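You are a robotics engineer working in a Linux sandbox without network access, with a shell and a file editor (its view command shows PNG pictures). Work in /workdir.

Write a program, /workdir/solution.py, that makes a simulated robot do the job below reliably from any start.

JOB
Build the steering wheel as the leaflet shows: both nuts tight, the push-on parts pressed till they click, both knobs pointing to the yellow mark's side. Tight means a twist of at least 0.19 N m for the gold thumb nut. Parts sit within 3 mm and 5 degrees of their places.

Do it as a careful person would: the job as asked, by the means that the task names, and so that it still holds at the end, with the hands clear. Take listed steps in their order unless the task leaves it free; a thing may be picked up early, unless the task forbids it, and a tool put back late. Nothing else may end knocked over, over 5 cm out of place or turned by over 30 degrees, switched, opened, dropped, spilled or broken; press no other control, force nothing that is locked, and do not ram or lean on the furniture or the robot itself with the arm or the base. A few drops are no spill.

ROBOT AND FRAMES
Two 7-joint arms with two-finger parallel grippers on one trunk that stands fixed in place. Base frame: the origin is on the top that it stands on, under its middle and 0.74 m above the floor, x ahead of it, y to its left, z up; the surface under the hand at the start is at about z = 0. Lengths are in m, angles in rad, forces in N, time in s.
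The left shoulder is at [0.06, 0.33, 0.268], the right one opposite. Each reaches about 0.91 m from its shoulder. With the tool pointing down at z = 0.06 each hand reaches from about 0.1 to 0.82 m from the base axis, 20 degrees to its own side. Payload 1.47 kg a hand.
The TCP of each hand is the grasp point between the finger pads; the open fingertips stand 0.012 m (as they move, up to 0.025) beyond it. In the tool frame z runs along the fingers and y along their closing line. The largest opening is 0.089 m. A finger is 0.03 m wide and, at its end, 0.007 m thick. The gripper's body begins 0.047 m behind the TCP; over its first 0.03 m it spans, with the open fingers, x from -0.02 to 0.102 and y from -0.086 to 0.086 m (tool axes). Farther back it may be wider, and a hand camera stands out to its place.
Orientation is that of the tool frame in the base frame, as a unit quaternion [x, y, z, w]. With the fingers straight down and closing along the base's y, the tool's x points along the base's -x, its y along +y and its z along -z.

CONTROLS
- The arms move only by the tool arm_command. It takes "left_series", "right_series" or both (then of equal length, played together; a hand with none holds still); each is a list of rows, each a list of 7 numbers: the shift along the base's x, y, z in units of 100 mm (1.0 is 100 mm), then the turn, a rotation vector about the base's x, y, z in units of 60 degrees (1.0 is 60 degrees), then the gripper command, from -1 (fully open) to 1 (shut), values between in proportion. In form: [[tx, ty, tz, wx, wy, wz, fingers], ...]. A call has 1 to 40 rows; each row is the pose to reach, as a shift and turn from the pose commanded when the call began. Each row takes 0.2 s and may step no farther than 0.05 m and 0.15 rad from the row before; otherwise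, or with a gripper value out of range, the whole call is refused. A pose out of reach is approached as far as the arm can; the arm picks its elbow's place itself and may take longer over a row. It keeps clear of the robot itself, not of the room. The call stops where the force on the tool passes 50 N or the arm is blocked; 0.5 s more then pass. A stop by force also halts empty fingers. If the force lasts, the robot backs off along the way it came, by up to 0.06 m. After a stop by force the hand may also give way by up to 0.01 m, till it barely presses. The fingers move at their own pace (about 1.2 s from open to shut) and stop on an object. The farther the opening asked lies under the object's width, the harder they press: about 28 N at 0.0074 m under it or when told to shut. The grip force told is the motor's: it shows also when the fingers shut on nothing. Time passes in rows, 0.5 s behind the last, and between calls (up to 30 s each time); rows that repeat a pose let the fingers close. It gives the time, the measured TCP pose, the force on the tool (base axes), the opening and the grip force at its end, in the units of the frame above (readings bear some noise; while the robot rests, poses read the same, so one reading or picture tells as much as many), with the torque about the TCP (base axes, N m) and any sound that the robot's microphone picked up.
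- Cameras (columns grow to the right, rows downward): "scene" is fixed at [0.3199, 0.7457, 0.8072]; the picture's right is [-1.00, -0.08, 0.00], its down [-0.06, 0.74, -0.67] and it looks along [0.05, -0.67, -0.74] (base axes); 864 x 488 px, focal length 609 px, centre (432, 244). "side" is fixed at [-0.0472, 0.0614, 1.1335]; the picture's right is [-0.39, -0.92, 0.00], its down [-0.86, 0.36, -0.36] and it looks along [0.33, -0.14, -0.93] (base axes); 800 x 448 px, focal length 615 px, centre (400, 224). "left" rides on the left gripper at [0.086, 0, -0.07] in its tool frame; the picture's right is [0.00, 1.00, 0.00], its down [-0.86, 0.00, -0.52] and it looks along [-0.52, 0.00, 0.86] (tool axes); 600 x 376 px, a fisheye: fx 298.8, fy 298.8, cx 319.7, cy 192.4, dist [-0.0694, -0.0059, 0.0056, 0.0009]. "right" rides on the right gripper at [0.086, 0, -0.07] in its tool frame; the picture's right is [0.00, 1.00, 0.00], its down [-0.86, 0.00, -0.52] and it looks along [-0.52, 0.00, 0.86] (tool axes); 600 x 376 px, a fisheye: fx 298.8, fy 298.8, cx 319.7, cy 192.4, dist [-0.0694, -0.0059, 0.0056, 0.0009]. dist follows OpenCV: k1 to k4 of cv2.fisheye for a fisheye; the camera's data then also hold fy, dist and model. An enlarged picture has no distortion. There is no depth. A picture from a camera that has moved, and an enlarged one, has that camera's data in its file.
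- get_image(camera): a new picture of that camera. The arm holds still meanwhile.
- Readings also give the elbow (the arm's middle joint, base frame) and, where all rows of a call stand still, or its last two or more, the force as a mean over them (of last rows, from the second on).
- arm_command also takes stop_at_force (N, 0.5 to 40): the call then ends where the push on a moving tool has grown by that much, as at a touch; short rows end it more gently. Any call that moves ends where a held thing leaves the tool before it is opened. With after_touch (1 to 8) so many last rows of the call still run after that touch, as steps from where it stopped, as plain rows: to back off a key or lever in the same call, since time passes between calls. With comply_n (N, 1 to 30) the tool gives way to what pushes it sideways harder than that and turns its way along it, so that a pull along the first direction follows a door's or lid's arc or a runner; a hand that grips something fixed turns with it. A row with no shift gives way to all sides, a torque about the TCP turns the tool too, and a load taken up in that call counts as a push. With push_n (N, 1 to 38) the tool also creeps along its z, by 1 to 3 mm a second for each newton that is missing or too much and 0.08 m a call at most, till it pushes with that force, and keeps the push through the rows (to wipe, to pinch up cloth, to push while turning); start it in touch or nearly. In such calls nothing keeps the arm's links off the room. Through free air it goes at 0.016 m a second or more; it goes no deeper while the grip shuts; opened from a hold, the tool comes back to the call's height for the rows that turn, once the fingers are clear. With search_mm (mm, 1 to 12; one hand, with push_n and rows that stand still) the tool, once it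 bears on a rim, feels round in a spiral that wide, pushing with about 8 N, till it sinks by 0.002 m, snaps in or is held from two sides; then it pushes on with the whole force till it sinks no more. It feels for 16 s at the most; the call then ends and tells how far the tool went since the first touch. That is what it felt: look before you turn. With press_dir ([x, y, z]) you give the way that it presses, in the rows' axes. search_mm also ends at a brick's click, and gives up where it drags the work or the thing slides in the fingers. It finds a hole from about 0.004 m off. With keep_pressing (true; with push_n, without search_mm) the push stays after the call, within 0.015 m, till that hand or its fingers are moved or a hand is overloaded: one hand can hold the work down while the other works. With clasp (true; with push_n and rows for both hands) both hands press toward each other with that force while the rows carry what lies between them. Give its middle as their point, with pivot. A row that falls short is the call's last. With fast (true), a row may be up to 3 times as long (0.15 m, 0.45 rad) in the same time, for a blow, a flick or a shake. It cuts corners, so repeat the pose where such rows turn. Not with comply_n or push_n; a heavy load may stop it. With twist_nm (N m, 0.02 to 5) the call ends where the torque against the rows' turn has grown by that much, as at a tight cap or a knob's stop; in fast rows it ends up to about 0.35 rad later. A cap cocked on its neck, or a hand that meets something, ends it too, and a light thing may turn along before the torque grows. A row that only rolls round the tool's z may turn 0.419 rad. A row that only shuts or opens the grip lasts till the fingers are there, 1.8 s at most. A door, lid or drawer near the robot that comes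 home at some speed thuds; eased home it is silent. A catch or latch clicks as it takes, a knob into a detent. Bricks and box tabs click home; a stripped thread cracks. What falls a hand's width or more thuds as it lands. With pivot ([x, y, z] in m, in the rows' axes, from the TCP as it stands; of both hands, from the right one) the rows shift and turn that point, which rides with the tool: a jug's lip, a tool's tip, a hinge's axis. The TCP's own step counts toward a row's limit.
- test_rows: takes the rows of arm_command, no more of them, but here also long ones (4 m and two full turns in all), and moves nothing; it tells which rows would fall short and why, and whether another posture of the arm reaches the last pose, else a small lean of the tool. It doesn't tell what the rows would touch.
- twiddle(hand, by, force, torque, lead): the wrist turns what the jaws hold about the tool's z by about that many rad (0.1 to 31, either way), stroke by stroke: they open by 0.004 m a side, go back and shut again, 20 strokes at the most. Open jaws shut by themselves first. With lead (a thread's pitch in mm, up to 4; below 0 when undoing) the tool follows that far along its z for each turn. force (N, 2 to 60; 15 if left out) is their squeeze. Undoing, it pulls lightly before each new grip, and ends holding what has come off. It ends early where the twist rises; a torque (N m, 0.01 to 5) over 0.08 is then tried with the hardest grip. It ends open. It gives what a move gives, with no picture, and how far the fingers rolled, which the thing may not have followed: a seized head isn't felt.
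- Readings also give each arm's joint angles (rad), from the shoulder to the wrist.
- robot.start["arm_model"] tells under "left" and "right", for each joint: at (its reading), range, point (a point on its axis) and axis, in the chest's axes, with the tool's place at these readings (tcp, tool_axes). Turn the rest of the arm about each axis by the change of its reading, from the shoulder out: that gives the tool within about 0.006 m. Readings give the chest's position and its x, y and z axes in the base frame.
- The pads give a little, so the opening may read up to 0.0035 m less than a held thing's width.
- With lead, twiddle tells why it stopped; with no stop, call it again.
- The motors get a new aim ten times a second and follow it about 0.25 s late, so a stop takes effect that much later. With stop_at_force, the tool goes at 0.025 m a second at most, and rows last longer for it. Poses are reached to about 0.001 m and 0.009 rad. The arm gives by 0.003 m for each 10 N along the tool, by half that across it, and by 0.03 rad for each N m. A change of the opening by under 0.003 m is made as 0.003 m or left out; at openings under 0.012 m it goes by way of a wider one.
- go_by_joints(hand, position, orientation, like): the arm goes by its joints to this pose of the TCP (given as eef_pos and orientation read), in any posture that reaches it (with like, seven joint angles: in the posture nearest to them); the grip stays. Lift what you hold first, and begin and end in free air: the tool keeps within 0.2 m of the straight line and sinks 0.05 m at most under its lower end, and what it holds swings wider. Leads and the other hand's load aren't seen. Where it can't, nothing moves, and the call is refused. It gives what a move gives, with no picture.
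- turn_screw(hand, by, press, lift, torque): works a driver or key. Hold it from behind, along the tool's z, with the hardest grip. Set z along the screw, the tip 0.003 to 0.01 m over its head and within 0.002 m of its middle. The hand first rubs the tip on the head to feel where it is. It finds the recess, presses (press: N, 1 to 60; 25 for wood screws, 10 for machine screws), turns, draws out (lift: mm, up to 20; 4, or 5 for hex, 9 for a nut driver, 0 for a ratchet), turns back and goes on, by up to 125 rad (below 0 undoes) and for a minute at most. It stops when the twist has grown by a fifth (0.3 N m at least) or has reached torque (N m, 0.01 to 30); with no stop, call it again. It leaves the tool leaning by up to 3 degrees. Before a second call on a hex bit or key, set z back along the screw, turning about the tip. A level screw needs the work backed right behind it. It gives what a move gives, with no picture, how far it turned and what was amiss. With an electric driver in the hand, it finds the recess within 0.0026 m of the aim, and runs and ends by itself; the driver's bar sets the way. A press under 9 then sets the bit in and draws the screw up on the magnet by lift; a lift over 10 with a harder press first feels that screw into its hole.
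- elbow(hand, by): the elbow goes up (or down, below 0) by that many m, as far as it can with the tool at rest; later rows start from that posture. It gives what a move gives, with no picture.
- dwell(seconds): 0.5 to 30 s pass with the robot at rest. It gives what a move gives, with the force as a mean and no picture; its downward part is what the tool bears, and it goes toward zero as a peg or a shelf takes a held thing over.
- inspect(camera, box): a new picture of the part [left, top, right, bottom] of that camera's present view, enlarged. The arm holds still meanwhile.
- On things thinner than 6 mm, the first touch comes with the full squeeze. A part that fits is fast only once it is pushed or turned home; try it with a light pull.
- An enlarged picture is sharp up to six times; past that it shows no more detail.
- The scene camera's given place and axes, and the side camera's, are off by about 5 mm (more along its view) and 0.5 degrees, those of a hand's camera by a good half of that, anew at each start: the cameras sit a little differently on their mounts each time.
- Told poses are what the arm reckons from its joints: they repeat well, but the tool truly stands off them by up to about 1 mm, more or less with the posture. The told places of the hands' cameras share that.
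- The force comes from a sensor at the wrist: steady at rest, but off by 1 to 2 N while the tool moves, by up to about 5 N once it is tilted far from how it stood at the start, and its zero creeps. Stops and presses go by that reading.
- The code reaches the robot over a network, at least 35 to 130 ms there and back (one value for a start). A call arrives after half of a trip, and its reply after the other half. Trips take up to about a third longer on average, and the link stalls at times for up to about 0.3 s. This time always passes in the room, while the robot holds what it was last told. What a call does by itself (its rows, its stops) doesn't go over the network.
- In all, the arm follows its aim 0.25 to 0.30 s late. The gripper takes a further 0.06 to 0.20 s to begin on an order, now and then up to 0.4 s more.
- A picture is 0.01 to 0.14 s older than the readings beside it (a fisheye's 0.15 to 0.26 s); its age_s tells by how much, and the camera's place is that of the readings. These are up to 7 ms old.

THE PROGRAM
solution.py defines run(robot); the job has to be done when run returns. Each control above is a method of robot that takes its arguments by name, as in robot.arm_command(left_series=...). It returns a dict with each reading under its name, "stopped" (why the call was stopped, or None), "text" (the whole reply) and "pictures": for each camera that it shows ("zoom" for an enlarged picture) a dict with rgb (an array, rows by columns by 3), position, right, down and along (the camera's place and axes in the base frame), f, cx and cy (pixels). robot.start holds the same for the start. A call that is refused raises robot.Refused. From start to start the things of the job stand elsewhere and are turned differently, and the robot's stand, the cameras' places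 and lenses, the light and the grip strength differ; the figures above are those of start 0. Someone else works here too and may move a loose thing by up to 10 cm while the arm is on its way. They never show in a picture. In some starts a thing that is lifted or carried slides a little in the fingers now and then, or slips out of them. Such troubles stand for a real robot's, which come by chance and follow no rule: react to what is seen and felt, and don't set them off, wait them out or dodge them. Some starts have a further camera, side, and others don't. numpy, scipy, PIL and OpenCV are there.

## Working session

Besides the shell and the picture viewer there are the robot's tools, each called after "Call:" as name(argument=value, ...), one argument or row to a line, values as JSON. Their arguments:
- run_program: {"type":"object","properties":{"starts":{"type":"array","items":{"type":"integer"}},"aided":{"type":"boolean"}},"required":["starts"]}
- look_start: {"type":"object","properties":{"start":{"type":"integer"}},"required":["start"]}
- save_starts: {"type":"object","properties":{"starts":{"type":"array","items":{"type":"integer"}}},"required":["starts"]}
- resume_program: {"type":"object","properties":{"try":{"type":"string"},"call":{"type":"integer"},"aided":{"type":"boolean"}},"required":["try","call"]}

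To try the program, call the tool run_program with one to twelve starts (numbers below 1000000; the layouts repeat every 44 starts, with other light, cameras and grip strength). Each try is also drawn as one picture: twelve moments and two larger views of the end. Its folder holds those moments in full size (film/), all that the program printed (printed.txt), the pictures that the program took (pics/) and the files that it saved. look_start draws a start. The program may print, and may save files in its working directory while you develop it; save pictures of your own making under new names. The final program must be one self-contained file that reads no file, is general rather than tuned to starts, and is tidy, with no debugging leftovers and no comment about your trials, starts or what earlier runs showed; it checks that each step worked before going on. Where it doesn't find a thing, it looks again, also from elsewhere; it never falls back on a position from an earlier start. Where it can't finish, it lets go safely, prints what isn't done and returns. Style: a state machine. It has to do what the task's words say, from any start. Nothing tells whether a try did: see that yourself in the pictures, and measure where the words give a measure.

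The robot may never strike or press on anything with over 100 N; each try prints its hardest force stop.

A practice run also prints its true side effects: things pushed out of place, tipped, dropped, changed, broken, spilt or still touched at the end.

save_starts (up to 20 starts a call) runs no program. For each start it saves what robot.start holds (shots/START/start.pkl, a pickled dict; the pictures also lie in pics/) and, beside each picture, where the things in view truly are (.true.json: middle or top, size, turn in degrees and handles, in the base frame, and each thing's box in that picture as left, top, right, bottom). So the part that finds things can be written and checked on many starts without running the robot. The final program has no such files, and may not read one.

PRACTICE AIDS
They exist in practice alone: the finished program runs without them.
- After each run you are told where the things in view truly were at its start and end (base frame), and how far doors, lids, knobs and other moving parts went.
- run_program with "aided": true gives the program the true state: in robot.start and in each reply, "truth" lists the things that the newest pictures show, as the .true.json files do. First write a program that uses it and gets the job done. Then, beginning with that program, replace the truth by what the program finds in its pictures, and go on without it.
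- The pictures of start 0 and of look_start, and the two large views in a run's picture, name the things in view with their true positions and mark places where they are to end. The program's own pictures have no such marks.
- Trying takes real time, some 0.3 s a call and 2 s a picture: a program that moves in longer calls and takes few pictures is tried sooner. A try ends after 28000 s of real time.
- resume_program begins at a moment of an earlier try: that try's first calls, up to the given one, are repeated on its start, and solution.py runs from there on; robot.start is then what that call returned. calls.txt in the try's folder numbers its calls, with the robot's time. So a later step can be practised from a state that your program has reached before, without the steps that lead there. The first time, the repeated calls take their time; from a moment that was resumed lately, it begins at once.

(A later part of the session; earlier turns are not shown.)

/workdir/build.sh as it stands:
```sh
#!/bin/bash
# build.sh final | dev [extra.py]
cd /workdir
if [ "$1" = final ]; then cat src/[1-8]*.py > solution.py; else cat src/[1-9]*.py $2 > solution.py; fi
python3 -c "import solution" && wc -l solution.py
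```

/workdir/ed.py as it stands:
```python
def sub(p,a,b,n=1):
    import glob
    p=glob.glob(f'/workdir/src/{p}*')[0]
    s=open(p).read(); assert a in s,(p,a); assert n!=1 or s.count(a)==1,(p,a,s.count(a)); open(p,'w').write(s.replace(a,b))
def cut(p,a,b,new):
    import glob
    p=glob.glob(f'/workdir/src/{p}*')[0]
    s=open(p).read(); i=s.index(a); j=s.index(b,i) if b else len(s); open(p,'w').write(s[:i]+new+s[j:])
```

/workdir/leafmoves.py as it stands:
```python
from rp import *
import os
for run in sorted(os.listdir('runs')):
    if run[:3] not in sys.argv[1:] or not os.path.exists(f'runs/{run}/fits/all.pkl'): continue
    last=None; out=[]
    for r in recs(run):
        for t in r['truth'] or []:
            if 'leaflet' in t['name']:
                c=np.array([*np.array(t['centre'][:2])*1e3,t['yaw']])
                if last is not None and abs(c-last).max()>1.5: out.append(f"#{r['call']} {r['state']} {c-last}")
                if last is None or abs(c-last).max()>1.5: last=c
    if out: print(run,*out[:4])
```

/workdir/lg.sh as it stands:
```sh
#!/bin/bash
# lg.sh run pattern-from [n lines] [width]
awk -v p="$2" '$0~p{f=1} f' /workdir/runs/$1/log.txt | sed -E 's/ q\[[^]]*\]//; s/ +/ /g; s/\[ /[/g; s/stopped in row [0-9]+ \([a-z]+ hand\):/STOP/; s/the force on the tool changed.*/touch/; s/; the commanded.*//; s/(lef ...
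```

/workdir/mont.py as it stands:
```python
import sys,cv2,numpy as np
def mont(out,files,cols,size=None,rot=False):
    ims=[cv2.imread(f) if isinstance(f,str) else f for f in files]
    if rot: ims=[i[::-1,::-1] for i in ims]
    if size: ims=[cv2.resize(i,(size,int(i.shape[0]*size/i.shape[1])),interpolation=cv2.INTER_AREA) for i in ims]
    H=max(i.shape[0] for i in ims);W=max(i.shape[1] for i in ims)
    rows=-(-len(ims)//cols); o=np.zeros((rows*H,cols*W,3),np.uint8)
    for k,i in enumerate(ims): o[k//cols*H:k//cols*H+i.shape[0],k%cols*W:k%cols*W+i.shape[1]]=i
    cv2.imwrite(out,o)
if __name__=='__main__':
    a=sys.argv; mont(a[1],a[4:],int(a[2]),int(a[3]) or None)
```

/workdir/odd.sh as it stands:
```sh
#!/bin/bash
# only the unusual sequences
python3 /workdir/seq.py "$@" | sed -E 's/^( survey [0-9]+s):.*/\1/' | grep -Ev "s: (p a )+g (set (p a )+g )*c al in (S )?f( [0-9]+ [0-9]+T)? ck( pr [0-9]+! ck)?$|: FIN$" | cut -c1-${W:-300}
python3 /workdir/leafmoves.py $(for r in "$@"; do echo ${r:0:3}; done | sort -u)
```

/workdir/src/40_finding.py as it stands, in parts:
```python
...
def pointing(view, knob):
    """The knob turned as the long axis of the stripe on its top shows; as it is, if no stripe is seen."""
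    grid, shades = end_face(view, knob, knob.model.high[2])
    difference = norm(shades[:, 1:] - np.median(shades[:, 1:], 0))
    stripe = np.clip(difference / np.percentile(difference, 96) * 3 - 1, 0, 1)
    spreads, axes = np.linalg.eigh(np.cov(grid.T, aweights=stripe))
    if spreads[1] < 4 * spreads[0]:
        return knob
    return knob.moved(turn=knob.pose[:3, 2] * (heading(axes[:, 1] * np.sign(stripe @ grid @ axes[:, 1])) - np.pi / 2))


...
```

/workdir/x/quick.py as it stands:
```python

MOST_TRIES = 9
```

```bash
cd /workdir && cat > e1.py <<'E'
from ed import *
sub('40',"""    stripe = np.clip(difference / np.percentile(difference, 96) * 3 - 1, 0, 1)
""","""    stripe = np.clip(difference / (np.percentile(difference, 96) + 1e-9) * 3 - 1, 1e-9, 1)
""")
E
python3 e1.py && ./build.sh dev x/quick.py && grep -h REFUSED runs/037*/log.txt | cut -c1-250; ./lg.sh 037_start10 "== SET_DOWN light bar" 60 220 | grep -v "hue fails" | sed -n 1,60p
```

```text
2235 solution.py
    REFUSED go_by_joints it found no way there; nothing moved
    REFUSED go_by_joints it found no way there; nothing moved
    REFUSED go_by_joints it found no way there; nothing moved
    REFUSED go_by_joints it found no way there; nothing moved
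    REFUSED go_by_joints it found no way there; nothing moved
== SET_DOWN light bar (0, 44) t114 real 350
 80 t117 a12 l [199.5 75.1 42.9] y81.0 l-0.0 g56.0 F[0. 0.1 0. ] 
 81 t119 a9 l [200. 74.7 23.1] y81.0 l-0.0 g56.0 F[-0.2 0. 0.7] {'sf': 3} STOP touch
 82 t120 a1 l [199.9 74.7 23.1] y81.0 l-0.0 g68.5 F[-0.1 0. 0.2] 
 83 t122 a4 l [199.5 74.9 113.4] y81.0 l0.1 g68.5 F[0.1 0.1 0.2] 
 recognise #85 sh1.00 su0.69 ev91 light bar [200. 75.2 5.5] y-8.5 t90.0 ERR [0. 0.2 -0.5] y0.5 T90
== PLAN light bar (0, 44) t123 real 386
 plan left cost 1.4 turn None open 72 from [81.5 -35. ] to [179.5 78.1 25.3] [171.5 47.9] 0.3s
== APPROACH light bar (0, 44) t123 real 386
 86 t131 go_b0 l [198.6 62.9 117.9] y81.5 l-34.9 g68.5 F[-1.1 0.2 -0.9] 
 87 t132 a1 l [198.6 62.9 117.8] y81.4 l-34.9 g72.3 F[-1. 0.2 -0.8] 
 recognise #89 sh1.00 su0.81 ev162 light bar [200.5 76.2 5.5] y-8.5 t90.0 ERR [0.5 1.2 -0.5] y0.5 T90
 90 t138 a2 l [198.3 65. 62.1] y81.5 l-35.0 g72.3 F[-1. 0.2 -0.8] 
 recognise #92 sh1.00 su0.78 ev143 light bar [200. 76.1 5.5] y-8.2 t90.0 ERR [-0. 1.1 -0.5] y0.8 T90
== GRASP light bar (0, 44) t139 real 424
 94 t141 a1 l [198.4 64.5 53.4] y82.0 l-34.9 g72.3 F[-0.9 0. -0.8] 
 95 t143 a7 l [198.1 64.2 28.1] y82.0 l-34.9 g72.3 F[-1.1 0. -0.6] {'sf': 5}
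 96 t145 a1 l [198.1 64.1 28.1] y82.0 l-34.9 g56.0 F[-1.1 -0.1 -0.6] 
 97 t146 a3 l [198.1 65. 54. ] y82.0 l-34.9 g56.0 F[-0.9 0.2 -0.7] 
== SET_DOWN light bar (0, 44) t146 real 443
 98 t148 a1 l [198.4 64.2 80. ] y82.1 l-34.8 g56.0 F[-1. -0.2 -0.8] 
 REFUSED go_by_joints it found no way there; nothing moved
 99 t149 a3 l [198. 64.6 140.2] y82.0 l-34.9 g56.0 F[-0.9 0. -0.9] 
 REFUSED go_by_joints it found no way there; nothing moved
 100 t150 a2 l [198.2 64.2 189.9] y82.0 l-34.9 g56.0 F[-1. 0.2 -1.1] 
 REFUSED go_by_joints it found no way there; nothing moved
 101 t151 a3 l [197.8 64.4 259.7] y82.0 l-34.9 g56.0 F[-1. 0. -1.1] 
 102 t155 go_b0 l [179. 77.8 260.4] y171.3 l48.0 g56.0 F[0. -1.2 0.1] 
 103 t157 a8 l [178.9 77.7 45.2] y171.3 l48.0 g56.0 F[-0.2 -1. 0.1] 
 104 t159 a8 l [178.8 77.7 26.3] y171.3 l48.0 g56.0 F[-0.4 -1.3 0.9] {'sf': 3} STOP touch
 105 t161 a1 l [180. 78.1 26.3] y171.3 l48.0 g67.8 F[-0.2 -1.1 0.4] 
 106 t162 a4 l [179.3 77.8 115.6] y171.3 l47.9 g67.8 F[0. -1.1 0. ] 
 recognise #108 sh1.00 su0.86 ev185 light bar [199.4 75.7 10.2] y81.6 t0.0 ERR [1.4 -0.3 0.2] y0.6 T0
== PLAN light bar (0, 44) t163 real 504
 plan right cost 2.8 turn 3.141592653589793 open 72 from [171.6 0. ] to [414. -19.3 80.3] [-179.6 -0. ] 0.2s
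== APPROACH light bar (0, 44) t163 real 505
 109 t168 go_b0 l [375.6 354.7 298.1] y-132.7 l27.4 g67.8 F[-0.9 0. -0.8] 
 110 t170 go_b0 l [184.6 546.3 480.6] y-120.0 l-0.1 g67.8 F[-0.1 0. 0.2] 
 111 t173 go_b0 r [451.3 -288.6 312.4] y145.9 l-0.1 g54.7 F[0.2 -0.1 -0.3] 
 112 t175 go_b0 r [190.8 77.4 117.5] y171.6 l0.1 g54.7 F[0.4 -0.2 0. ] 
 113 t176 a1 r [191.3 76.9 117.9] y171.6 l0.1 g72.0 F[0.2 -0.3 0. ] 
 recognise #115 sh1.00 su0.94 ev223 light bar [198.2 74.6 10.2] y81.5 t0.0 ERR [0.2 -1.4 0.2] y0.5 T0
 116 t181 a2 r [190.2 76. 63.2] y171.6 l0.1 g72.0 F[-0.1 -0.2 -0.1] 
 recognise #118 sh1.00 su0.87 ev192 light bar [198.2 74.3 10.2] y81.5 t0.0 ERR [0.2 -1.7 0.2] y0.5 T0
== GRASP light bar (0, 44) t182 real 549
 120 t185 a1 r [190.3 75.3 54.6] y171.6 l0.1 g72.0 F[0.3 -0.1 0.1] 
 121 t187 a7 r [190. 75.5 28.3] y171.6 l0.1 g72.0 F[0.2 0.2 0.4] {'sf': 5}
 122 t189 a1 r [190.3 75.5 28.6] y171.6 l0.1 g56.0 F[0.2 -0.2 0. ] 
 123 t190 a3 r [190.6 75.2 54.4] y171.6 l0.1 g56.0 F[0.1 0.2 -0.3] 
== CARRY light bar (0, 44) t190 real 567
 125 t194 a15 r [414.2 -19.6 100.1] y-179.8 l0.1 g56.0 F[0.3 0. 0.1] 
== ALIGN light bar (0, 44) t194 real 579
 pinpoint #127 sh0.54 su0.57 ev88 circuit board [377.7 -21.4 55.5] y-89.7 t0.4 ERR [-0.3 -1.4 -0.5] y0.3 T0
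 in_fingers #127 sh0.93 su0.64 ev66 light bar [421.7 -20.4 82.6] y90.5 t0.1 ERR [-0.3 -1.4 0.6] y0.5 T0
 128 t197 a1 r [414.3 -20.5 100.1] y-179.8 l0.1 g56.0 F[0.4 0.1 -0.4] 
== INSERT light bar (0, 44) t197 real 590
 129 t200 a14 r [414.7 -20. 80.8] y-179.8 l0.1 g56.0 F[0.4 -0.3 0.9] {'sf': 3} STOP touch
== FASTEN light bar (0, 44) t200 real 602
 130 t201 a1 r [414.6 -20. 80.7] y-179.8 l0.1 g61.1 F[0. -0.1 0.1] 
 131 t202 a1 r [414.2 -20.2 111.1] y-179.8 l0.2 g61.1 F[0. -0.2 -0.2] 
```

Call:
run_program(
  starts=[20,25,48,52,65,75,76,77],
  aided=true,
)

```text
start 20: the program ran to its end; ended at 990 s after 538 calls; force stops 0; side effects: none; picture: runs/038_start20/film.png
truly, at the start (base frame, m): green circuit board middle [0.464, 0.427, 0.006], turned -176.0 degrees; aluminium face plate middle [0.159, -0.097, 0.008], turned -75.0 degrees; dash display middle [0.251, 0.053, 0.01], turned -75.0 degrees; shift light bar middle [0.512, 0.321, 0.006], turned 157.0 degrees; gold thumb nut middle [0.35, 0.259, 0.008], turned -5.0 degrees; gold thumb nut middle [0.494, -0.044, 0.008], turned 98.0 degrees; orange knob middle [0.31, -0.184, 0.009], turned -164.0 degrees; purple knob middle [0.503, 0.24, 0.009], turned 112.0 degrees; red button cap middle [0.552, -0.081, 0.007], turned -101.0 degrees; yellow button cap middle [0.318, -0.271, 0.007], turned -130.0 degrees; green button cap middle [0.292, -0.341, 0.007], turned -75.0 degrees; blue button cap middle [0.575, -0.302, 0.007], turned 37.0 degrees; red hand grip middle [0.691, 0.422, 0.01], turned 81.0 degrees; red hand grip middle [0.394, -0.17, 0.01], turned 50.0 degrees; carbon wheel plate middle [0.381, 0.03, 0.044], turned -90.0 degrees; leaflet middle [0.678, 0.074, 0.133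], turned -89.0 degrees
truly, at the end (base frame, m): green circuit board middle [0.377, 0.031, 0.056], turned -91.0 degrees; aluminium face plate middle [0.377, 0.031, 0.074], turned -92.0 degrees; dash display middle [0.389, 0.03, 0.062], turned -91.0 degrees; shift light bar middle [0.421, 0.03, 0.062], turned 89.0 degrees; gold thumb nut middle [0.34, 0.097, 0.076], turned -24.0 degrees; gold thumb nut middle [0.336, -0.035, 0.076], turned 130.0 degrees; orange knob middle [0.345, 0.067, 0.08], turned -91.0 degrees; purple knob middle [0.343, -0.003, 0.08], turned -92.0 degrees; red button cap middle [0.415, 0.088, 0.078], turned -86.0 degrees; yellow button cap middle [0.379, 0.089, 0.078], turned -39.0 degrees; green button cap middle [0.412, -0.028, 0.078], turned 11.0 degrees; blue button cap middle [0.376, -0.027, 0.078], turned 111.0 degrees; red hand grip middle [0.381, 0.148, 0.056], turned -91.0 degrees; red hand grip middle [0.375, -0.088, 0.056], turned 88.0 degrees
The steering wheel is built.

start 25: the program ran to its end; ended at 1194 s after 654 calls; force stops 0; side effects: none; picture: runs/038_start25/film.png
truly, at the start (base frame, m): green circuit board middle [0.384, 0.459, 0.006], turned -157.0 degrees; aluminium face plate middle [0.414, -0.289, 0.008], turned 26.0 degrees; dash display middle [0.169, 0.294, 0.01], turned 132.0 degrees; shift light bar middle [0.313, 0.328, 0.006], turned -90.0 degrees; gold thumb nut middle [0.385, 0.225, 0.008], turned -111.0 degrees; gold thumb nut middle [0.277, 0.024, 0.008], turned 75.0 degrees; orange knob middle [0.212, -0.227, 0.009], turned -123.0 degrees; purple knob middle [0.503, 0.211, 0.009], turned 79.0 degrees; red button cap middle [0.259, -0.048, 0.007], turned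 155.0 degrees; yellow button cap middle [0.508, 0.034, 0.007], turned 19.0 degrees; green button cap middle [0.424, -0.405, 0.007], turned 161.0 degrees; blue button cap middle [0.187, -0.021, 0.007], turned -114.0 degrees; red hand grip middle [0.657, 0.431, 0.01], turned 90.0 degrees; red hand grip middle [0.623, -0.306, 0.01], turned -165.0 degrees; carbon wheel plate middle [0.381, 0.03, 0.044], turned -90.0 degrees; leaflet middle [0.659, 0.147, 0.133], turned -88.0 degrees
truly, at the end (base frame, m): green circuit board middle [0.377, 0.031, 0.056], turned -91.0 degrees; aluminium face plate middle [0.377, 0.031, 0.074], turned -90.0 degrees; dash display middle [0.389, 0.03, 0.062], turned -90.0 degrees; shift light bar middle [0.421, 0.03, 0.062], turned 89.0 degrees; gold thumb nut middle [0.338, 0.096, 0.076], turned -136.0 degrees; gold thumb nut middle [0.337, -0.036, 0.077], turned 118.0 degrees; orange knob middle [0.344, 0.066, 0.08], turned -91.0 degrees; purple knob middle [0.344, -0.004, 0.08], turned -91.0 degrees; red button cap middle [0.413, 0.089, 0.078], turned 111.0 degrees; yellow button cap middle [0.377, 0.089, 0.078], turned 33.0 degrees; green button cap middle [0.413, -0.027, 0.078], turned 161.0 degrees; blue button cap middle [0.377, -0.027, 0.078], turned -115.0 degrees; red hand grip middle [0.379, 0.148, 0.056], turned 90.0 degrees; red hand grip middle [0.377, -0.088, 0.056], turned -91.0 degrees
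The steering wheel is built.

start 48: the program ran to its end; ended at 1150 s after 653 calls; force stops 0; side effects: none; picture: runs/038_start48/film.png
truly, at the start (base frame, m): green circuit board middle [0.231, 0.288, 0.006], turned 1.0 degrees; aluminium face plate middle [0.417, -0.524, 0.008], turned 152.0 degrees; dash display middle [0.404, 0.177, 0.01], turned -132.0 degrees; shift light bar middle [0.266, 0.153, 0.006], turned -166.0 degrees; gold thumb nut middle [0.139, -0.253, 0.008], turned 95.0 degrees; gold thumb nut middle [0.267, -0.314, 0.008], turned 66.0 degrees; orange knob middle [0.67, -0.416, 0.009], turned -110.0 degrees; purple knob middle [0.53, 0.342, 0.009], turned 23.0 degrees; red button cap middle [0.234, -0.174, 0.007], turned 77.0 degrees; yellow button cap middle [0.229, -0.136, 0.007], turned -109.0 degrees; green button cap middle [0.49, -0.186, 0.007], turned -11.0 degrees; blue button cap middle [0.484, -0.318, 0.007], turned 23.0 degrees; red hand grip middle [0.376, 0.432, 0.01], turned 78.0 degrees; red hand grip middle [0.433, -0.256, 0.01], turned 78.0 degrees; carbon wheel plate middle [0.331, -0.07, 0.044], turned -90.0 degrees; leaflet middle [0.633, -0.054, 0.133], turned -89.0 degrees
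truly, at the end (base frame, m): green circuit board middle [0.327, -0.07, 0.056], turned -91.0 degrees; aluminium face plate middle [0.327, -0.069, 0.074], turned -91.0 degrees; dash display middle [0.339, -0.07, 0.062], turned -91.0 degrees; shift light bar middle [0.371, -0.07, 0.062], turned -91.0 degrees; gold thumb nut middle [0.289, -0.003, 0.076], turned 73.0 degrees; gold thumb nut middle [0.287, -0.135, 0.076], turned 115.0 degrees; orange knob middle [0.295, -0.034, 0.08], turned -91.0 degrees; purple knob middle [0.294, -0.104, 0.08], turned -91.0 degrees; red button cap middle [0.365, -0.012, 0.078], turned 76.0 degrees; yellow button cap middle [0.329, -0.011, 0.078], turned -112.0 degrees; green button cap middle [0.362, -0.128, 0.078], turned -14.0 degrees; blue button cap middle [0.326, -0.127, 0.078], turned 39.0 degrees; red hand grip middle [0.33, 0.048, 0.056], turned 89.0 degrees; red hand grip middle [0.326, -0.188, 0.056], turned 88.0 degrees
The steering wheel is built.

start 52: the program ran to its end; ended at 1057 s after 556 calls; force stops 0; side effects: none; picture: runs/038_start52/film.png
truly, at the start (base frame, m): green circuit board middle [0.27, 0.303, 0.006], turned 140.0 degrees; aluminium face plate middle [0.344, -0.356, 0.008], turned 136.0 degrees; dash display middle [0.513, 0.049, 0.01], turned -60.0 degrees; shift light bar middle [0.73, 0.303, 0.006], turned -99.0 degrees; gold thumb nut middle [0.486, 0.189, 0.008], turned -107.0 degrees; gold thumb nut middle [0.148, -0.081, 0.008], turned -178.0 degrees; orange knob middle [0.511, -0.307, 0.009], turned -71.0 degrees; purple knob middle [0.424, 0.433, 0.009], turned -47.0 degrees; red button cap middle [0.505, -0.203, 0.007], turned 57.0 degrees; yellow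 button cap middle [0.269, 0.021, 0.007], turned 88.0 degrees; green button cap middle [0.488, -0.486, 0.007], turned 119.0 degrees; blue button cap middle [0.392, -0.547, 0.007], turned 96.0 degrees; red hand grip middle [0.375, 0.144, 0.01], turned -74.0 degrees; red hand grip middle [0.633, -0.393, 0.01], turned -44.0 degrees; carbon wheel plate middle [0.381, -0.07, 0.044], turned -90.0 degrees; leaflet middle [0.672, -0.083, 0.133], turned -90.0 degrees
truly, at the end (base frame, m): green circuit board middle [0.378, -0.07, 0.056], turned -93.0 degrees; aluminium face plate middle [0.378, -0.07, 0.074], turned -93.0 degrees; dash display middle [0.39, -0.07, 0.062], turned -93.0 degrees; shift light bar middle [0.422, -0.072, 0.062], turned -92.0 degrees; gold thumb nut middle [0.341, -0.002, 0.076], turned 176.0 degrees; gold thumb nut middle [0.335, -0.134, 0.076], turned 140.0 degrees; orange knob middle [0.347, -0.033, 0.08], turned -94.0 degrees; purple knob middle [0.344, -0.103, 0.08], turned -93.0 degrees; red button cap middle [0.417, -0.014, 0.078], turned 105.0 degrees; yellow button cap middle [0.381, -0.012, 0.078], turned 66.0 degrees; green button cap middle [0.411, -0.13, 0.078], turned -153.0 degrees; blue button cap middle [0.375, -0.128, 0.078], turned -148.0 degrees; red hand grip middle [0.383, 0.048, 0.056], turned -93.0 degrees; red hand grip middle [0.373, -0.188, 0.056], turned 87.0 degrees
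The steering wheel is built.

start 65: the program ran to its end; ended at 1158 s after 638 calls; force stops 0; side effects: none; picture: runs/038_start65/film.png
truly, at the start (base frame, m): green circuit board middle [0.323, 0.499, 0.006], turned 64.0 degrees; aluminium face plate middle [0.257, -0.307, 0.008], turned 58.0 degrees; dash display middle [0.162, 0.013, 0.01], turned 143.0 degrees; shift light bar middle [0.206, 0.189, 0.006], turned 168.0 degrees; gold thumb nut middle [0.327, -0.101, 0.008], turned 54.0 degrees; gold thumb nut middle [0.448, -0.037, 0.008], turned 29.0 degrees; orange knob middle [0.504, -0.121, 0.009], turned 14.0 degrees; purple knob middle [0.421, 0.322, 0.009], turned 141.0 degrees; red button cap middle [0.472, -0.234, 0.007], turned -144.0 degrees; yellow button cap middle [0.225, -0.043, 0.007], turned 100.0 degrees; green button cap middle [0.174, -0.125, 0.007], turned -101.0 degrees; blue button cap middle [0.384, -0.125, 0.007], turned -85.0 degrees; red hand grip middle [0.182, 0.309, 0.01], turned -100.0 degrees; red hand grip middle [0.262, -0.159, 0.01], turned 99.0 degrees; carbon wheel plate middle [0.332, 0.08, 0.044], turned -90.0 degrees; leaflet middle [0.618, 0.159, 0.133], turned -93.0 degrees
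truly, at the end (base frame, m): green circuit board middle [0.327, 0.081, 0.056], turned -90.0 degrees; aluminium face plate middle [0.327, 0.08, 0.074], turned -90.0 degrees; dash display middle [0.339, 0.081, 0.062], turned -90.0 degrees; shift light bar middle [0.371, 0.08, 0.062], turned 90.0 degrees; gold thumb nut middle [0.287, 0.014, 0.077], turned 78.0 degrees; gold thumb nut middle [0.288, 0.146, 0.076], turned -10.0 degrees; orange knob middle [0.295, 0.116, 0.08], turned -90.0 degrees; purple knob middle [0.294, 0.046, 0.08], turned -90.0 degrees; red button cap middle [0.364, 0.138, 0.078], turned -129.0 degrees; yellow button cap middle [0.328, 0.138, 0.078], turned 130.0 degrees; green button cap middle [0.363, 0.022, 0.078], turned -87.0 degrees; blue button cap middle [0.327, 0.022, 0.078], turned -59.0 degrees; red hand grip middle [0.329, 0.198, 0.056], turned -90.0 degrees; red hand grip middle [0.327, -0.038, 0.056], turned 89.0 degrees
The steering wheel is built.

start 75: the program ran to its end; ended at 1077 s after 555 calls; force stops 0; side effects: none; picture: runs/038_start75/film.png
truly, at the start (base frame, m): green circuit board middle [0.354, 0.198, 0.006], turned 167.0 degrees; aluminium face plate middle [0.513, -0.482, 0.008], turned 31.0 degrees; dash display middle [0.291, 0.333, 0.01], turned -88.0 degrees; shift light bar middle [0.17, 0.265, 0.006], turned -139.0 degrees; gold thumb nut middle [0.122, -0.111, 0.008], turned -154.0 degrees; gold thumb nut middle [0.477, 0.09, 0.008], turned -93.0 degrees; orange knob middle [0.425, -0.363, 0.009], turned 80.0 degrees; purple knob middle [0.582, 0.341, 0.009], turned -137.0 degrees; red button cap middle [0.49, -0.295, 0.007], turned 155.0 degrees; yellow button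 cap middle [0.236, -0.289, 0.007], turned 79.0 degrees; green button cap middle [0.584, -0.262, 0.007], turned 1.0 degrees; blue button cap middle [0.273, -0.205, 0.007], turned -126.0 degrees; red hand grip middle [0.401, 0.402, 0.01], turned -179.0 degrees; red hand grip middle [0.389, -0.198, 0.01], turned 95.0 degrees; carbon wheel plate middle [0.331, -0.02, 0.044], turned -90.0 degrees; leaflet middle [0.615, 0.004, 0.133], turned -86.0 degrees
truly, at the end (base frame, m): green circuit board middle [0.327, -0.019, 0.056], turned -91.0 degrees; aluminium face plate middle [0.328, -0.02, 0.074], turned -91.0 degrees; dash display middle [0.339, -0.02, 0.062], turned -91.0 degrees; shift light bar middle [0.371, -0.02, 0.062], turned 89.0 degrees; gold thumb nut middle [0.287, -0.085, 0.076], turned -167.0 degrees; gold thumb nut middle [0.289, 0.047, 0.076], turned -67.0 degrees; orange knob middle [0.296, 0.016, 0.08], turned -90.0 degrees; purple knob middle [0.294, -0.054, 0.08], turned -91.0 degrees; red button cap middle [0.365, 0.037, 0.078], turned 168.0 degrees; yellow button cap middle [0.329, 0.038, 0.078], turned 107.0 degrees; green button cap middle [0.363, -0.078, 0.078], turned 30.0 degrees; blue button cap middle [0.327, -0.078, 0.078], turned -100.0 degrees; red hand grip middle [0.33, 0.098, 0.056], turned 89.0 degrees; red hand grip middle [0.326, -0.138, 0.056], turned 89.0 degrees
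The steering wheel is built.

start 76: the program ran to its end; ended at 1174 s after 648 calls; force stops 0; side effects: none; picture: runs/038_start76/film.png
truly, at the start (base frame, m): green circuit board middle [0.261, 0.124, 0.006], turned -4.0 degrees; aluminium face plate middle [0.194, -0.533, 0.008], turned 124.0 degrees; dash display middle [0.407, 0.244, 0.01], turned -175.0 degrees; shift light bar middle [0.302, 0.266, 0.006], turned 137.0 degrees; gold thumb nut middle [0.227, -0.123, 0.008], turned 25.0 degrees; gold thumb nut middle [0.157, -0.205, 0.008], turned -45.0 degrees; orange knob middle [0.435, -0.24, 0.009], turned -110.0 degrees; purple knob middle [0.591, 0.151, 0.009], turned 6.0 degrees; red button cap middle [0.153, -0.26, 0.007], turned 109.0 degrees; yellow button cap middle [0.478, -0.126, 0.007], turned -54.0 degrees; green button cap middle [0.23, -0.043, 0.007], turned 142.0 degrees; blue button cap middle [0.411, -0.61, 0.007], turned 170.0 degrees; red hand grip middle [0.442, -0.009, 0.01], turned -169.0 degrees; red hand grip middle [0.356, -0.436, 0.01], turned 38.0 degrees; carbon wheel plate middle [0.331, -0.12, 0.044], turned -90.0 degrees; leaflet middle [0.633, -0.101, 0.133], turned -89.0 degrees
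truly, at the end (base frame, m): green circuit board middle [0.328, -0.12, 0.056], turned -90.0 degrees; aluminium face plate middle [0.328, -0.12, 0.074], turned -90.0 degrees; dash display middle [0.34, -0.119, 0.062], turned -90.0 degrees; shift light bar middle [0.372, -0.119, 0.062], turned 91.0 degrees; gold thumb nut middle [0.288, -0.186, 0.076], turned -69.0 degrees; gold thumb nut middle [0.288, -0.054, 0.076], turned -165.0 degrees; orange knob middle [0.295, -0.085, 0.08], turned -90.0 degrees; purple knob middle [0.295, -0.155, 0.08], turned -89.0 degrees; red button cap middle [0.364, -0.062, 0.078], turned 89.0 degrees; yellow button cap middle [0.328, -0.062, 0.078], turned -17.0 degrees; green button cap middle [0.365, -0.178, 0.078], turned 82.0 degrees; blue button cap middle [0.329, -0.178, 0.078], turned 171.0 degrees; red hand grip middle [0.328, -0.002, 0.056], turned -90.0 degrees; red hand grip middle [0.328, -0.238, 0.056], turned 90.0 degrees
The steering wheel is built.

start 77: the program ran to its end; ended at 1062 s after 487 calls; force stops 0; side effects: none; picture: runs/038_start77/film.png
truly, at the start (base frame, m): green circuit board middle [0.42, 0.32, 0.006], turned 91.0 degrees; aluminium face plate middle [0.348, -0.292, 0.008], turned -115.0 degrees; dash display middle [0.25, -0.017, 0.01], turned 79.0 degrees; shift light bar middle [0.134, 0.025, 0.006], turned -86.0 degrees; gold thumb nut middle [0.168, -0.144, 0.008], turned -17.0 degrees; gold thumb nut middle [0.531, 0.039, 0.008], turned -145.0 degrees; orange knob middle [0.476, -0.143, 0.009], turned -98.0 degrees; purple knob middle [0.209, 0.469, 0.009], turned -121.0 degrees; red button cap middle [0.533, -0.215, 0.007], turned 133.0 degrees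; yellow button cap middle [0.225, 0.103, 0.007], turned -140.0 degrees; green button cap middle [0.478, -0.087, 0.007], turned -58.0 degrees; blue button cap middle [0.535, 0.112, 0.007], turned 96.0 degrees; red hand grip middle [0.437, 0.513, 0.01], turned 83.0 degrees; red hand grip middle [0.548, -0.337, 0.01], turned 98.0 degrees; carbon wheel plate middle [0.382, 0.08, 0.044], turned -90.0 degrees; leaflet middle [0.676, 0.086, 0.133], turned -89.0 degrees
truly, at the end (base frame, m): green circuit board middle [0.378, 0.081, 0.056], turned -91.0 degrees; aluminium face plate middle [0.378, 0.081, 0.074], turned -92.0 degrees; dash display middle [0.39, 0.08, 0.062], turned -92.0 degrees; shift light bar middle [0.422, 0.08, 0.062], turned 89.0 degrees; gold thumb nut middle [0.34, 0.147, 0.076], turned 0.0 degrees; gold thumb nut middle [0.336, 0.015, 0.076], turned 162.0 degrees; orange knob middle [0.346, 0.117, 0.08], turned -92.0 degrees; purple knob middle [0.344, 0.047, 0.08], turned -91.0 degrees; red button cap middle [0.752, -0.136, 0.007], turned 57.0 degrees; yellow button cap middle [0.225, 0.103, 0.007], turned -140.0 degrees; green button cap middle [0.478, -0.087, 0.007], turned -58.0 degrees; blue button cap middle [0.535, 0.112, 0.007], turned 96.0 degrees; red hand grip middle [0.437, 0.513, 0.01], turned 83.0 degrees; red hand grip middle [0.548, -0.337, 0.01], turned 98.0 degrees
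Not mounted: red cap, yellow cap, green cap, blue cap, hand grip, hand grip
```

```bash
cd /workdir && ./odd.sh $(ls runs | grep ^038); ./lg.sh 038_start77 "== PLAN red cap" 90 200 | grep -v "hue fails"
```

```text
## 038_start20
 survey 37s
 thumb nut 201s: p a g [grasp] BLK p a FIND <z8 t0/0 e1> p a g c al in S f 17 14T ck
## 038_start25
 survey 38s
 thumb nut 183s: p a g c al in S- f 17 14T ck
 purple knob 72s: p a FIND <z9 t0/0 e1> p a g c al in S f ck pr 20! ck
 hand grip 108s: p a g [grasp] BLK p a g set p a g c al in f ck pr 30! ck
## 038_start48
 survey 36s
 light bar 116s: p a g set REF REF p a g c al in S- al in S f ck pr ck
 red cap 72s: p a FIND <z6 t0/0 e2> p a g c al in f ck pr 30! ck
## 038_start52
 survey 36s
 thumb nut 197s: p a g c al in S f 18 14 0T ck
## 038_start65
 survey 57s
 circuit board 48s: p a FIND <z6 t0/0 e1> p a g c al in f ck
 light bar 142s: p a g set p a g set p a g c DROP FIND <z10 t0/0 e1> p a g c al in f ck pr 20! ck
 face plate 86s: p a g set p a g c DROP FIND <z8 t0/0 e1> p a g c al in f ck
 blue cap 41s: p a g c al in S f ck pr ck
## 038_start75
 survey 34s
## 038_start76
 survey 33s
 circuit board 63s: p a g c DROP FIND <z6 t0/0 e1> p a g c al in f ck
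 light bar 91s: p a g set p a g c al in S f ck pr ck
 face plate 80s: p a g c DROP FIND <z8 t0/0 e1> p a g c DROP FIND <z8 t0/0 e1> p a g c al in f ck
## 038_start77
 survey 44s
 red cap: p a g c DROP FIND <z6 t180/180 e8> p NONE FIND <z6 t180/180 e5> p NONE FIND <z6 t180/180 e4> p NONE FIND <z6 t180/180 e3> p NONE FIND <z6 t180/180 e2> p NONE FIND <z6 t180/180 e3> p NONE FIND <z6 t180/180 e7> p NONE FIND <z6 t180/180 e5> p NONE FIN
== PLAN red cap (-58, 36) t830 real 2922
 plan right cost 1.6 turn -4.45058959258554 open 35 from [-165.7 0. ] to [415.1 138.9 98.9] [-151.7 -0. ] 0.3s
== APPROACH red cap (-58, 36) t830 real 2923
 387 t834 go_b0 l [488.7 361.5 319.4] y-108.5 l-0.7 g50.1 F[-0.3 0.1 -0.1] 
 388 t836 go_b0 l [248.9 658.1 480.4] y-119.7 l0.2 g50.1 F[-0.4 -0.2 0.5] 
 389 t839 go_b0 r [533.8 -217.7 118.4] y-165.9 l-0.1 g50.1 F[-0.5 1. 0.2] 
 recognise #391 sh1.00 su0.90 ev82 red cap [531. -214.7 6.5] y-1.5 t0.0 ERR [-2. 0.3 -0.5] y-134.5 T0
 392 t843 a1 r [533.8 -217.7 118.2] y-165.9 l-0.1 g35.1 F[-0.4 0.8 0.2] 
 393 t844 a2 r [530.7 -215.3 62.3] y-165.8 l-0.2 g35.1 F[-0.2 0.8 0.1] 
 recognise #395 sh1.00 su0.95 ev92 red cap [530.8 -215.1 6.5] y-1.0 t0.0 ERR [-2.2 -0.1 -0.5] y-134.0 T0
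== GRASP red cap (-58, 36) t845 real 2955
 397 t847 a1 r [530.5 -215.1 53.9] y-165.9 l-0.2 g35.1 F[-0.4 1. 0.3] 
 398 t849 a7 r [530.6 -215.1 28.2] y-165.9 l-0.2 g35.1 F[-0.4 1.2 0.4] {'sf': 5}
 399 t850 a1 r [530.5 -215.1 28.2] y-165.9 l-0.2 g18.9 F[-0.5 1. 0.4] 
 400 t852 a3 r [531. -214.8 54.2] y-165.9 l-0.1 g18.9 F[-0.5 1. 0.4] 
== CARRY red cap (-58, 36) t852 real 2969
 402 t854 a19 r [530.1 -113.3 114.6] y-162.1 l0.1 g0.0 F[-0.4 0.9 0. ] STOP the held thing left the tool
 RAISED Dropped ['carry:1939', 'bring:1907', 'follow:991', 'command:979', 'conclude:973']
== DROPPED red cap (-58, 36) t854 real 2975
 403 t855 a1 r [529.7 -113.2 114.3] y-161.8 l-0.0 g50.1 F[-0.6 1. 0.3] 
== FIND red cap (-58, 36) t855 real 2978
 settle #405 sh0.20 su0.80 ev209 leaflet [673.3 87. 132.5] y-89.3 t62.0 ERR [-2.7 1. -0.5] y-0.3 T0
 recognise #406 sh1.00 su0.47 ev-4 red cap [605. -68.5 22.6] y8.9 t90.0 ERR [-147. 67.5 15.6] y-48.1 T180
 recognise #407 sh1.00 su0.32 ev-33 red cap [600.2 48.5 20.8] y37.2 t90.0 ERR [-151.8 184.5 13.8] y-19.8 T180
 recognise #408 sh0.26 su0.86 ev17 red cap [595.8 55.2 9.5] y60.6 t90.0 ERR [-156.2 191.2 2.5] y3.6 T180
 409 t860 go_b0 r [508.5 -147.8 227.9] y-121.9 l20.0 g50.1 F[-0.5 1.4 0.3] 
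 settle #411 sh0.30 su0.92 ev353 leaflet [674.4 86.2 132.4] y-89.3 t62.0 ERR [-1.6 0.2 -0.6] y-0.3 T0
 recognise #412 sh1.00 su0.26 ev-32 red cap [575.4 -339. 14.1] y3.3 t51.4 ERR [-176.6 -203. 7.1] y-53.7 T180
 recognise #413 sh1.00 su0.22 ev-41 red cap [594.3 -335.7 8.2] y2.7 t90.0 ERR [-157.7 -199.7 1.2] y-54.3 T180
 recognise #414 sh1.00 su0.62 ev16 red cap [614.4 -69.8 35.6] y5.4 t90.0 ERR [-137.6 66.2 28.6] y-51.6 T180
```

View /workdir/runs/038_start77/film.png

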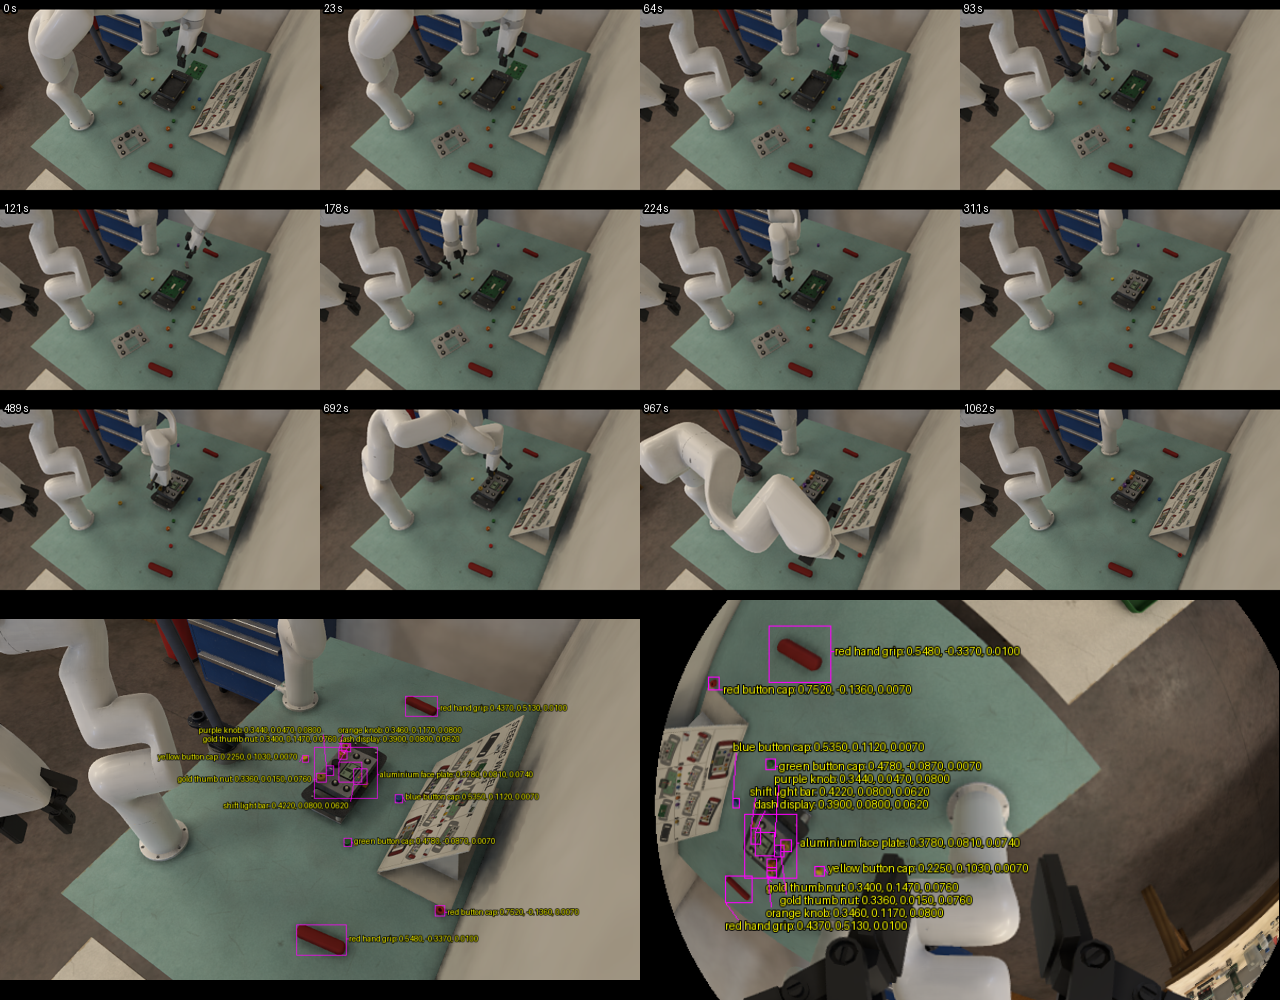

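```bash
cd /workdir && cat t_gully.py; sed -n 1,60p t_plan.py; grep "eye \[" runs/038_start77/log.txt | cut -c1-250; grep NOTED runs/038_start77/log.txt | tail -3
```

```text
from t_plan import *
rng=np.random.default_rng(int(sys.argv[1])); t00=time.time(); n=0; pads=collections.Counter()
while time.time()-t00<480:
    s=int(rng.choice([22,2,14,6,13,19,30,9])); w,arms,pl=setup(s)
    F=Body(Model(block(None,0,96.5,420,193,0,50)),make_pose(w.leaflet.pose[:3,3],rot(Z*heading(w.leaflet.pose[:3,0]))))
    i=int(rng.choice([0,1,2,3,4,5,7,11,11])); k=KINDS[i]
    for p in w.parts:
        p.body=None
        if KINDS.index(p.kind)<i: p.seat=[x for x in p.kind.seats if x not in [q.seat for q in w.parts if q.kind is p.kind]][0]
    p=w.missing(k)[0]
    for _ in range(3000):
        rest=X*np.pi/2 if k.name=='light bar' and rng.random()<.6 else np.zeros(3)
        b=Body(k.model,k.model.resting(rot(Z*rng.uniform(0,FULL))@rot(rest),apply(F.pose,(rng.uniform(-.36,.36),rng.uniform(-.13,.15),0))))
        c=apply(b.pose,k.model.skin); a,d=F.distance(c).min(),w.wheel.distance(c*(1,1,0)+Z*.044).min()
        if .021<a<.032 and d>.014: break
    else: continue
    p.body=b; seat=k.seats[0]; n+=1; loc=apply(inverse(F.pose),b.middle)[:2]*1e3
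    for it in range(4):
        g=pl.best(p,seat)
        if not g: print('NONE',it,s,k.name,loc,'yaw %.0f leaf %.0f wheel %.0f'%(wrap(heading(b.pose[:3,0])-heading(F.pose[:3,0]))/DEG,a*1e3,d*1e3),b.middle,flush=True); break
        if it==0: pads[round(pl.padding*1e3)]+=1
        x=ways(pl,g,p,k)
        if 'NO' in x: print(x,it,s,k.name,loc,b.middle,flush=True)
        if g.turn is not None: break
        p.body=pl.fallen(k,Body(k.model,g.goal@inverse(g.grip)))
print(n,pads)
from t_leads import *
class Fake:
    def __init__(s,st): s.start=st
def setup(s):
    st=load(f'shots/{s}/start.pkl'); T=truth(s); w=World(); w.wheel=twheel(T); w.leaflet=tleaf(T)
    loc=apply(inverse(w.wheel.pose),np.dstack([FLOOR,FLOOR[...,0]*0])); w.add_table((abs(loc[...,0])<.65)&(abs(loc[...,1])<.415))
    for k in KINDS:
        for p,t in zip(w.missing(k),[t for t in T if NAMES[k.name] in t['name']]): p.body=tbody(t,k)
    rd=dict(st); r=Fake(st); arms=[Arm(r,rd,h) for h in('left','right')]
    return w,arms,Planner(w,arms)
def desc(g,p):
    P=p.body.pose@g.grip; y,l=tool_angles(P); y2,l2=tool_angles(g.goal)
    return f"{g.arm.side[0]} c{g.cost:.1f} w{g.width*1e3:.0f} op{(g.opening-g.width)*500:.0f} d{norm(P[:2,3]-g.arm.chain.shoulder[:2]):.2f} lean {l/DEG:.0f}>{l2/DEG:.0f}"
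def put(arm,pose,gap=None,joints=None):
    q=arm.chain.solve(pose) if joints is None else joints; r=arm.readings; h=arm.side
    r[h+'_eef_pos']=pose[:3,3]; r[h+'_orientation']=Rotation.from_matrix(pose[:3,:3]).as_quat(); r[h+'_joint angles']=q; arm.aim=pose
    if gap: r[h+'_finger_gap']=gap
def ways(pl,g,p,k):
    "checks the routes to the grasp and on to the goal"
    arm,idle=g.arm,pl.other(g.arm); out=''; P=p.body.pose@g.grip
    for a,goal in ((idle,pl.parking(idle)),(arm,pl.way_up(P,HOVER))):
        if not np.allclose(a.aim,goal) and next(pl.routes(a,goal,None),None) is None: out+=f' NOROUTE-{a.side}'
        put(a,goal)
    low=arm.chain.solve(P); put(arm,pl.way_up(P,LEAD_IN),g.width,arm.chain.solve(pl.way_up(P,LEAD_IN),low)); b=p.body; p.body=None; arm.load=Body(k.model,inverse(g.grip))
    goal=moved(g.goal,Z*(.02 if g.turn is None else (k.rim-k.foot)*MM+OVER_RIM))
    if arm.joints is None or pl.low_route(arm,goal,p) is None:
        out+=' nolow'
        if next(pl.routes(arm,goal,p),None) is None: out+=' NOCARRY'
    arm.load=None; p.body=b; put(arm,moved(g.goal,Z*.045),.05); return out
def play(s,w,arms,pl,verbose):
    t0=time.time(); out=[]
    for k in KINDS:
        for seat in k.seats:
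            p=min([p for p in w.parts if p.kind is k and not p.seat],key=lambda p:apart(p.body.pose,w.seat_pose(k,seat)))
            for it in range(5):
                t1=time.time(); g=pl.best(p,seat); dt=time.time()-t1
                if not g: out.append(f'\n   NONE {k.name} {p.body.middle} {dt:.1f}s'); break
                x=ways(pl,g,p,k)
                if g.turn is not None:
                    if g.cost>4 or dt>6 or x or verbose: out.append(f'\n   mount {k.name} {p.body.middle} {desc(g,p)} {dt:.1f}s{x}')
                    break
                if x or verbose or dt>6 or g.cost>6 or it>1 or False: out.append(f'\n   shift{it} {k.name} {p.body.middle} {desc(g,p)} {dt:.1f}s{x}')
                p.body=pl.fallen(k,Body(k.model,g.goal@inverse(g.grip)))
            p.seat=seat; p.body=None
    print(s,'%.0fs'%(time.time()-t0),*out,flush=True)
if __name__=='__main__':
  for s in map(int,sys.argv[1:]): play(s,*setup(s),len(sys.argv)==2)
   eye [array([-1.1, -2.8,  0.4]), array([2.4, 3.7, 2.4])] missing [] (array([-0.6, -0.4]), array([0.6, 0.4]))
      NOTED red cap [ 749.6 -135.5    6.5] y0.6 t180.0 ERR [-2.4  0.5 -0.5] y-56.4 T180
      NOTED red cap [ 756.2 -130.3    6.5] y-0.3 t180.0 ERR [ 4.2  5.7 -0.5] y-57.3 T180
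      NOTED red cap [ 754.8 -131.7    6.5] y0.8 t180.0 ERR [ 2.8  4.3 -0.5] y-56.2 T180
```

```bash
cd /workdir && ls runs/038_start77/pics | tail -42 | tr '\n' ' '; grep -A3 -B3 "NOTED red cap \[7" runs/038_start77/log.txt | cut -c1-150 | head -40
```

```text
496_right.json 496_right.png 497_zoom.json 497_zoom.png 500_right.json 500_right.png 501_zoom.json 501_zoom.png 504_right.json 504_right.png 505_zoom.json 505_zoom.png 506_zoom.json 506_zoom.png 507_zoom.json 507_zoom.png 510_right.json 510_right.png 511_zoom.json 511_zoom.png 515_right.json 515_right.png 516_zoom.json 516_zoom.png 519_right.json 519_right.png 520_zoom.json 520_zoom.png 523_right.json 523_right.png 524_zoom.json 524_zoom.png 528_right.json 528_right.png 529_zoom.json 529_zoom.png 530_zoom.json 530_zoom.png 533_right.json 533_right.png 534_zoom.json 534_zoom.png 
```

```bash
cd /workdir && python3 - <<'E'
import cv2,numpy as np
from mont import mont
ims=[cv2.imread(f'runs/038_start77/pics/{n}.png') for n in ('496_right','500_right','510_right','515_right','519_right','523_right')]
ims=[(255*(i/255)**.7).astype(np.uint8) for i in ims]
mont('v/a.png',ims,2)
E
```

```text
(no output)
```

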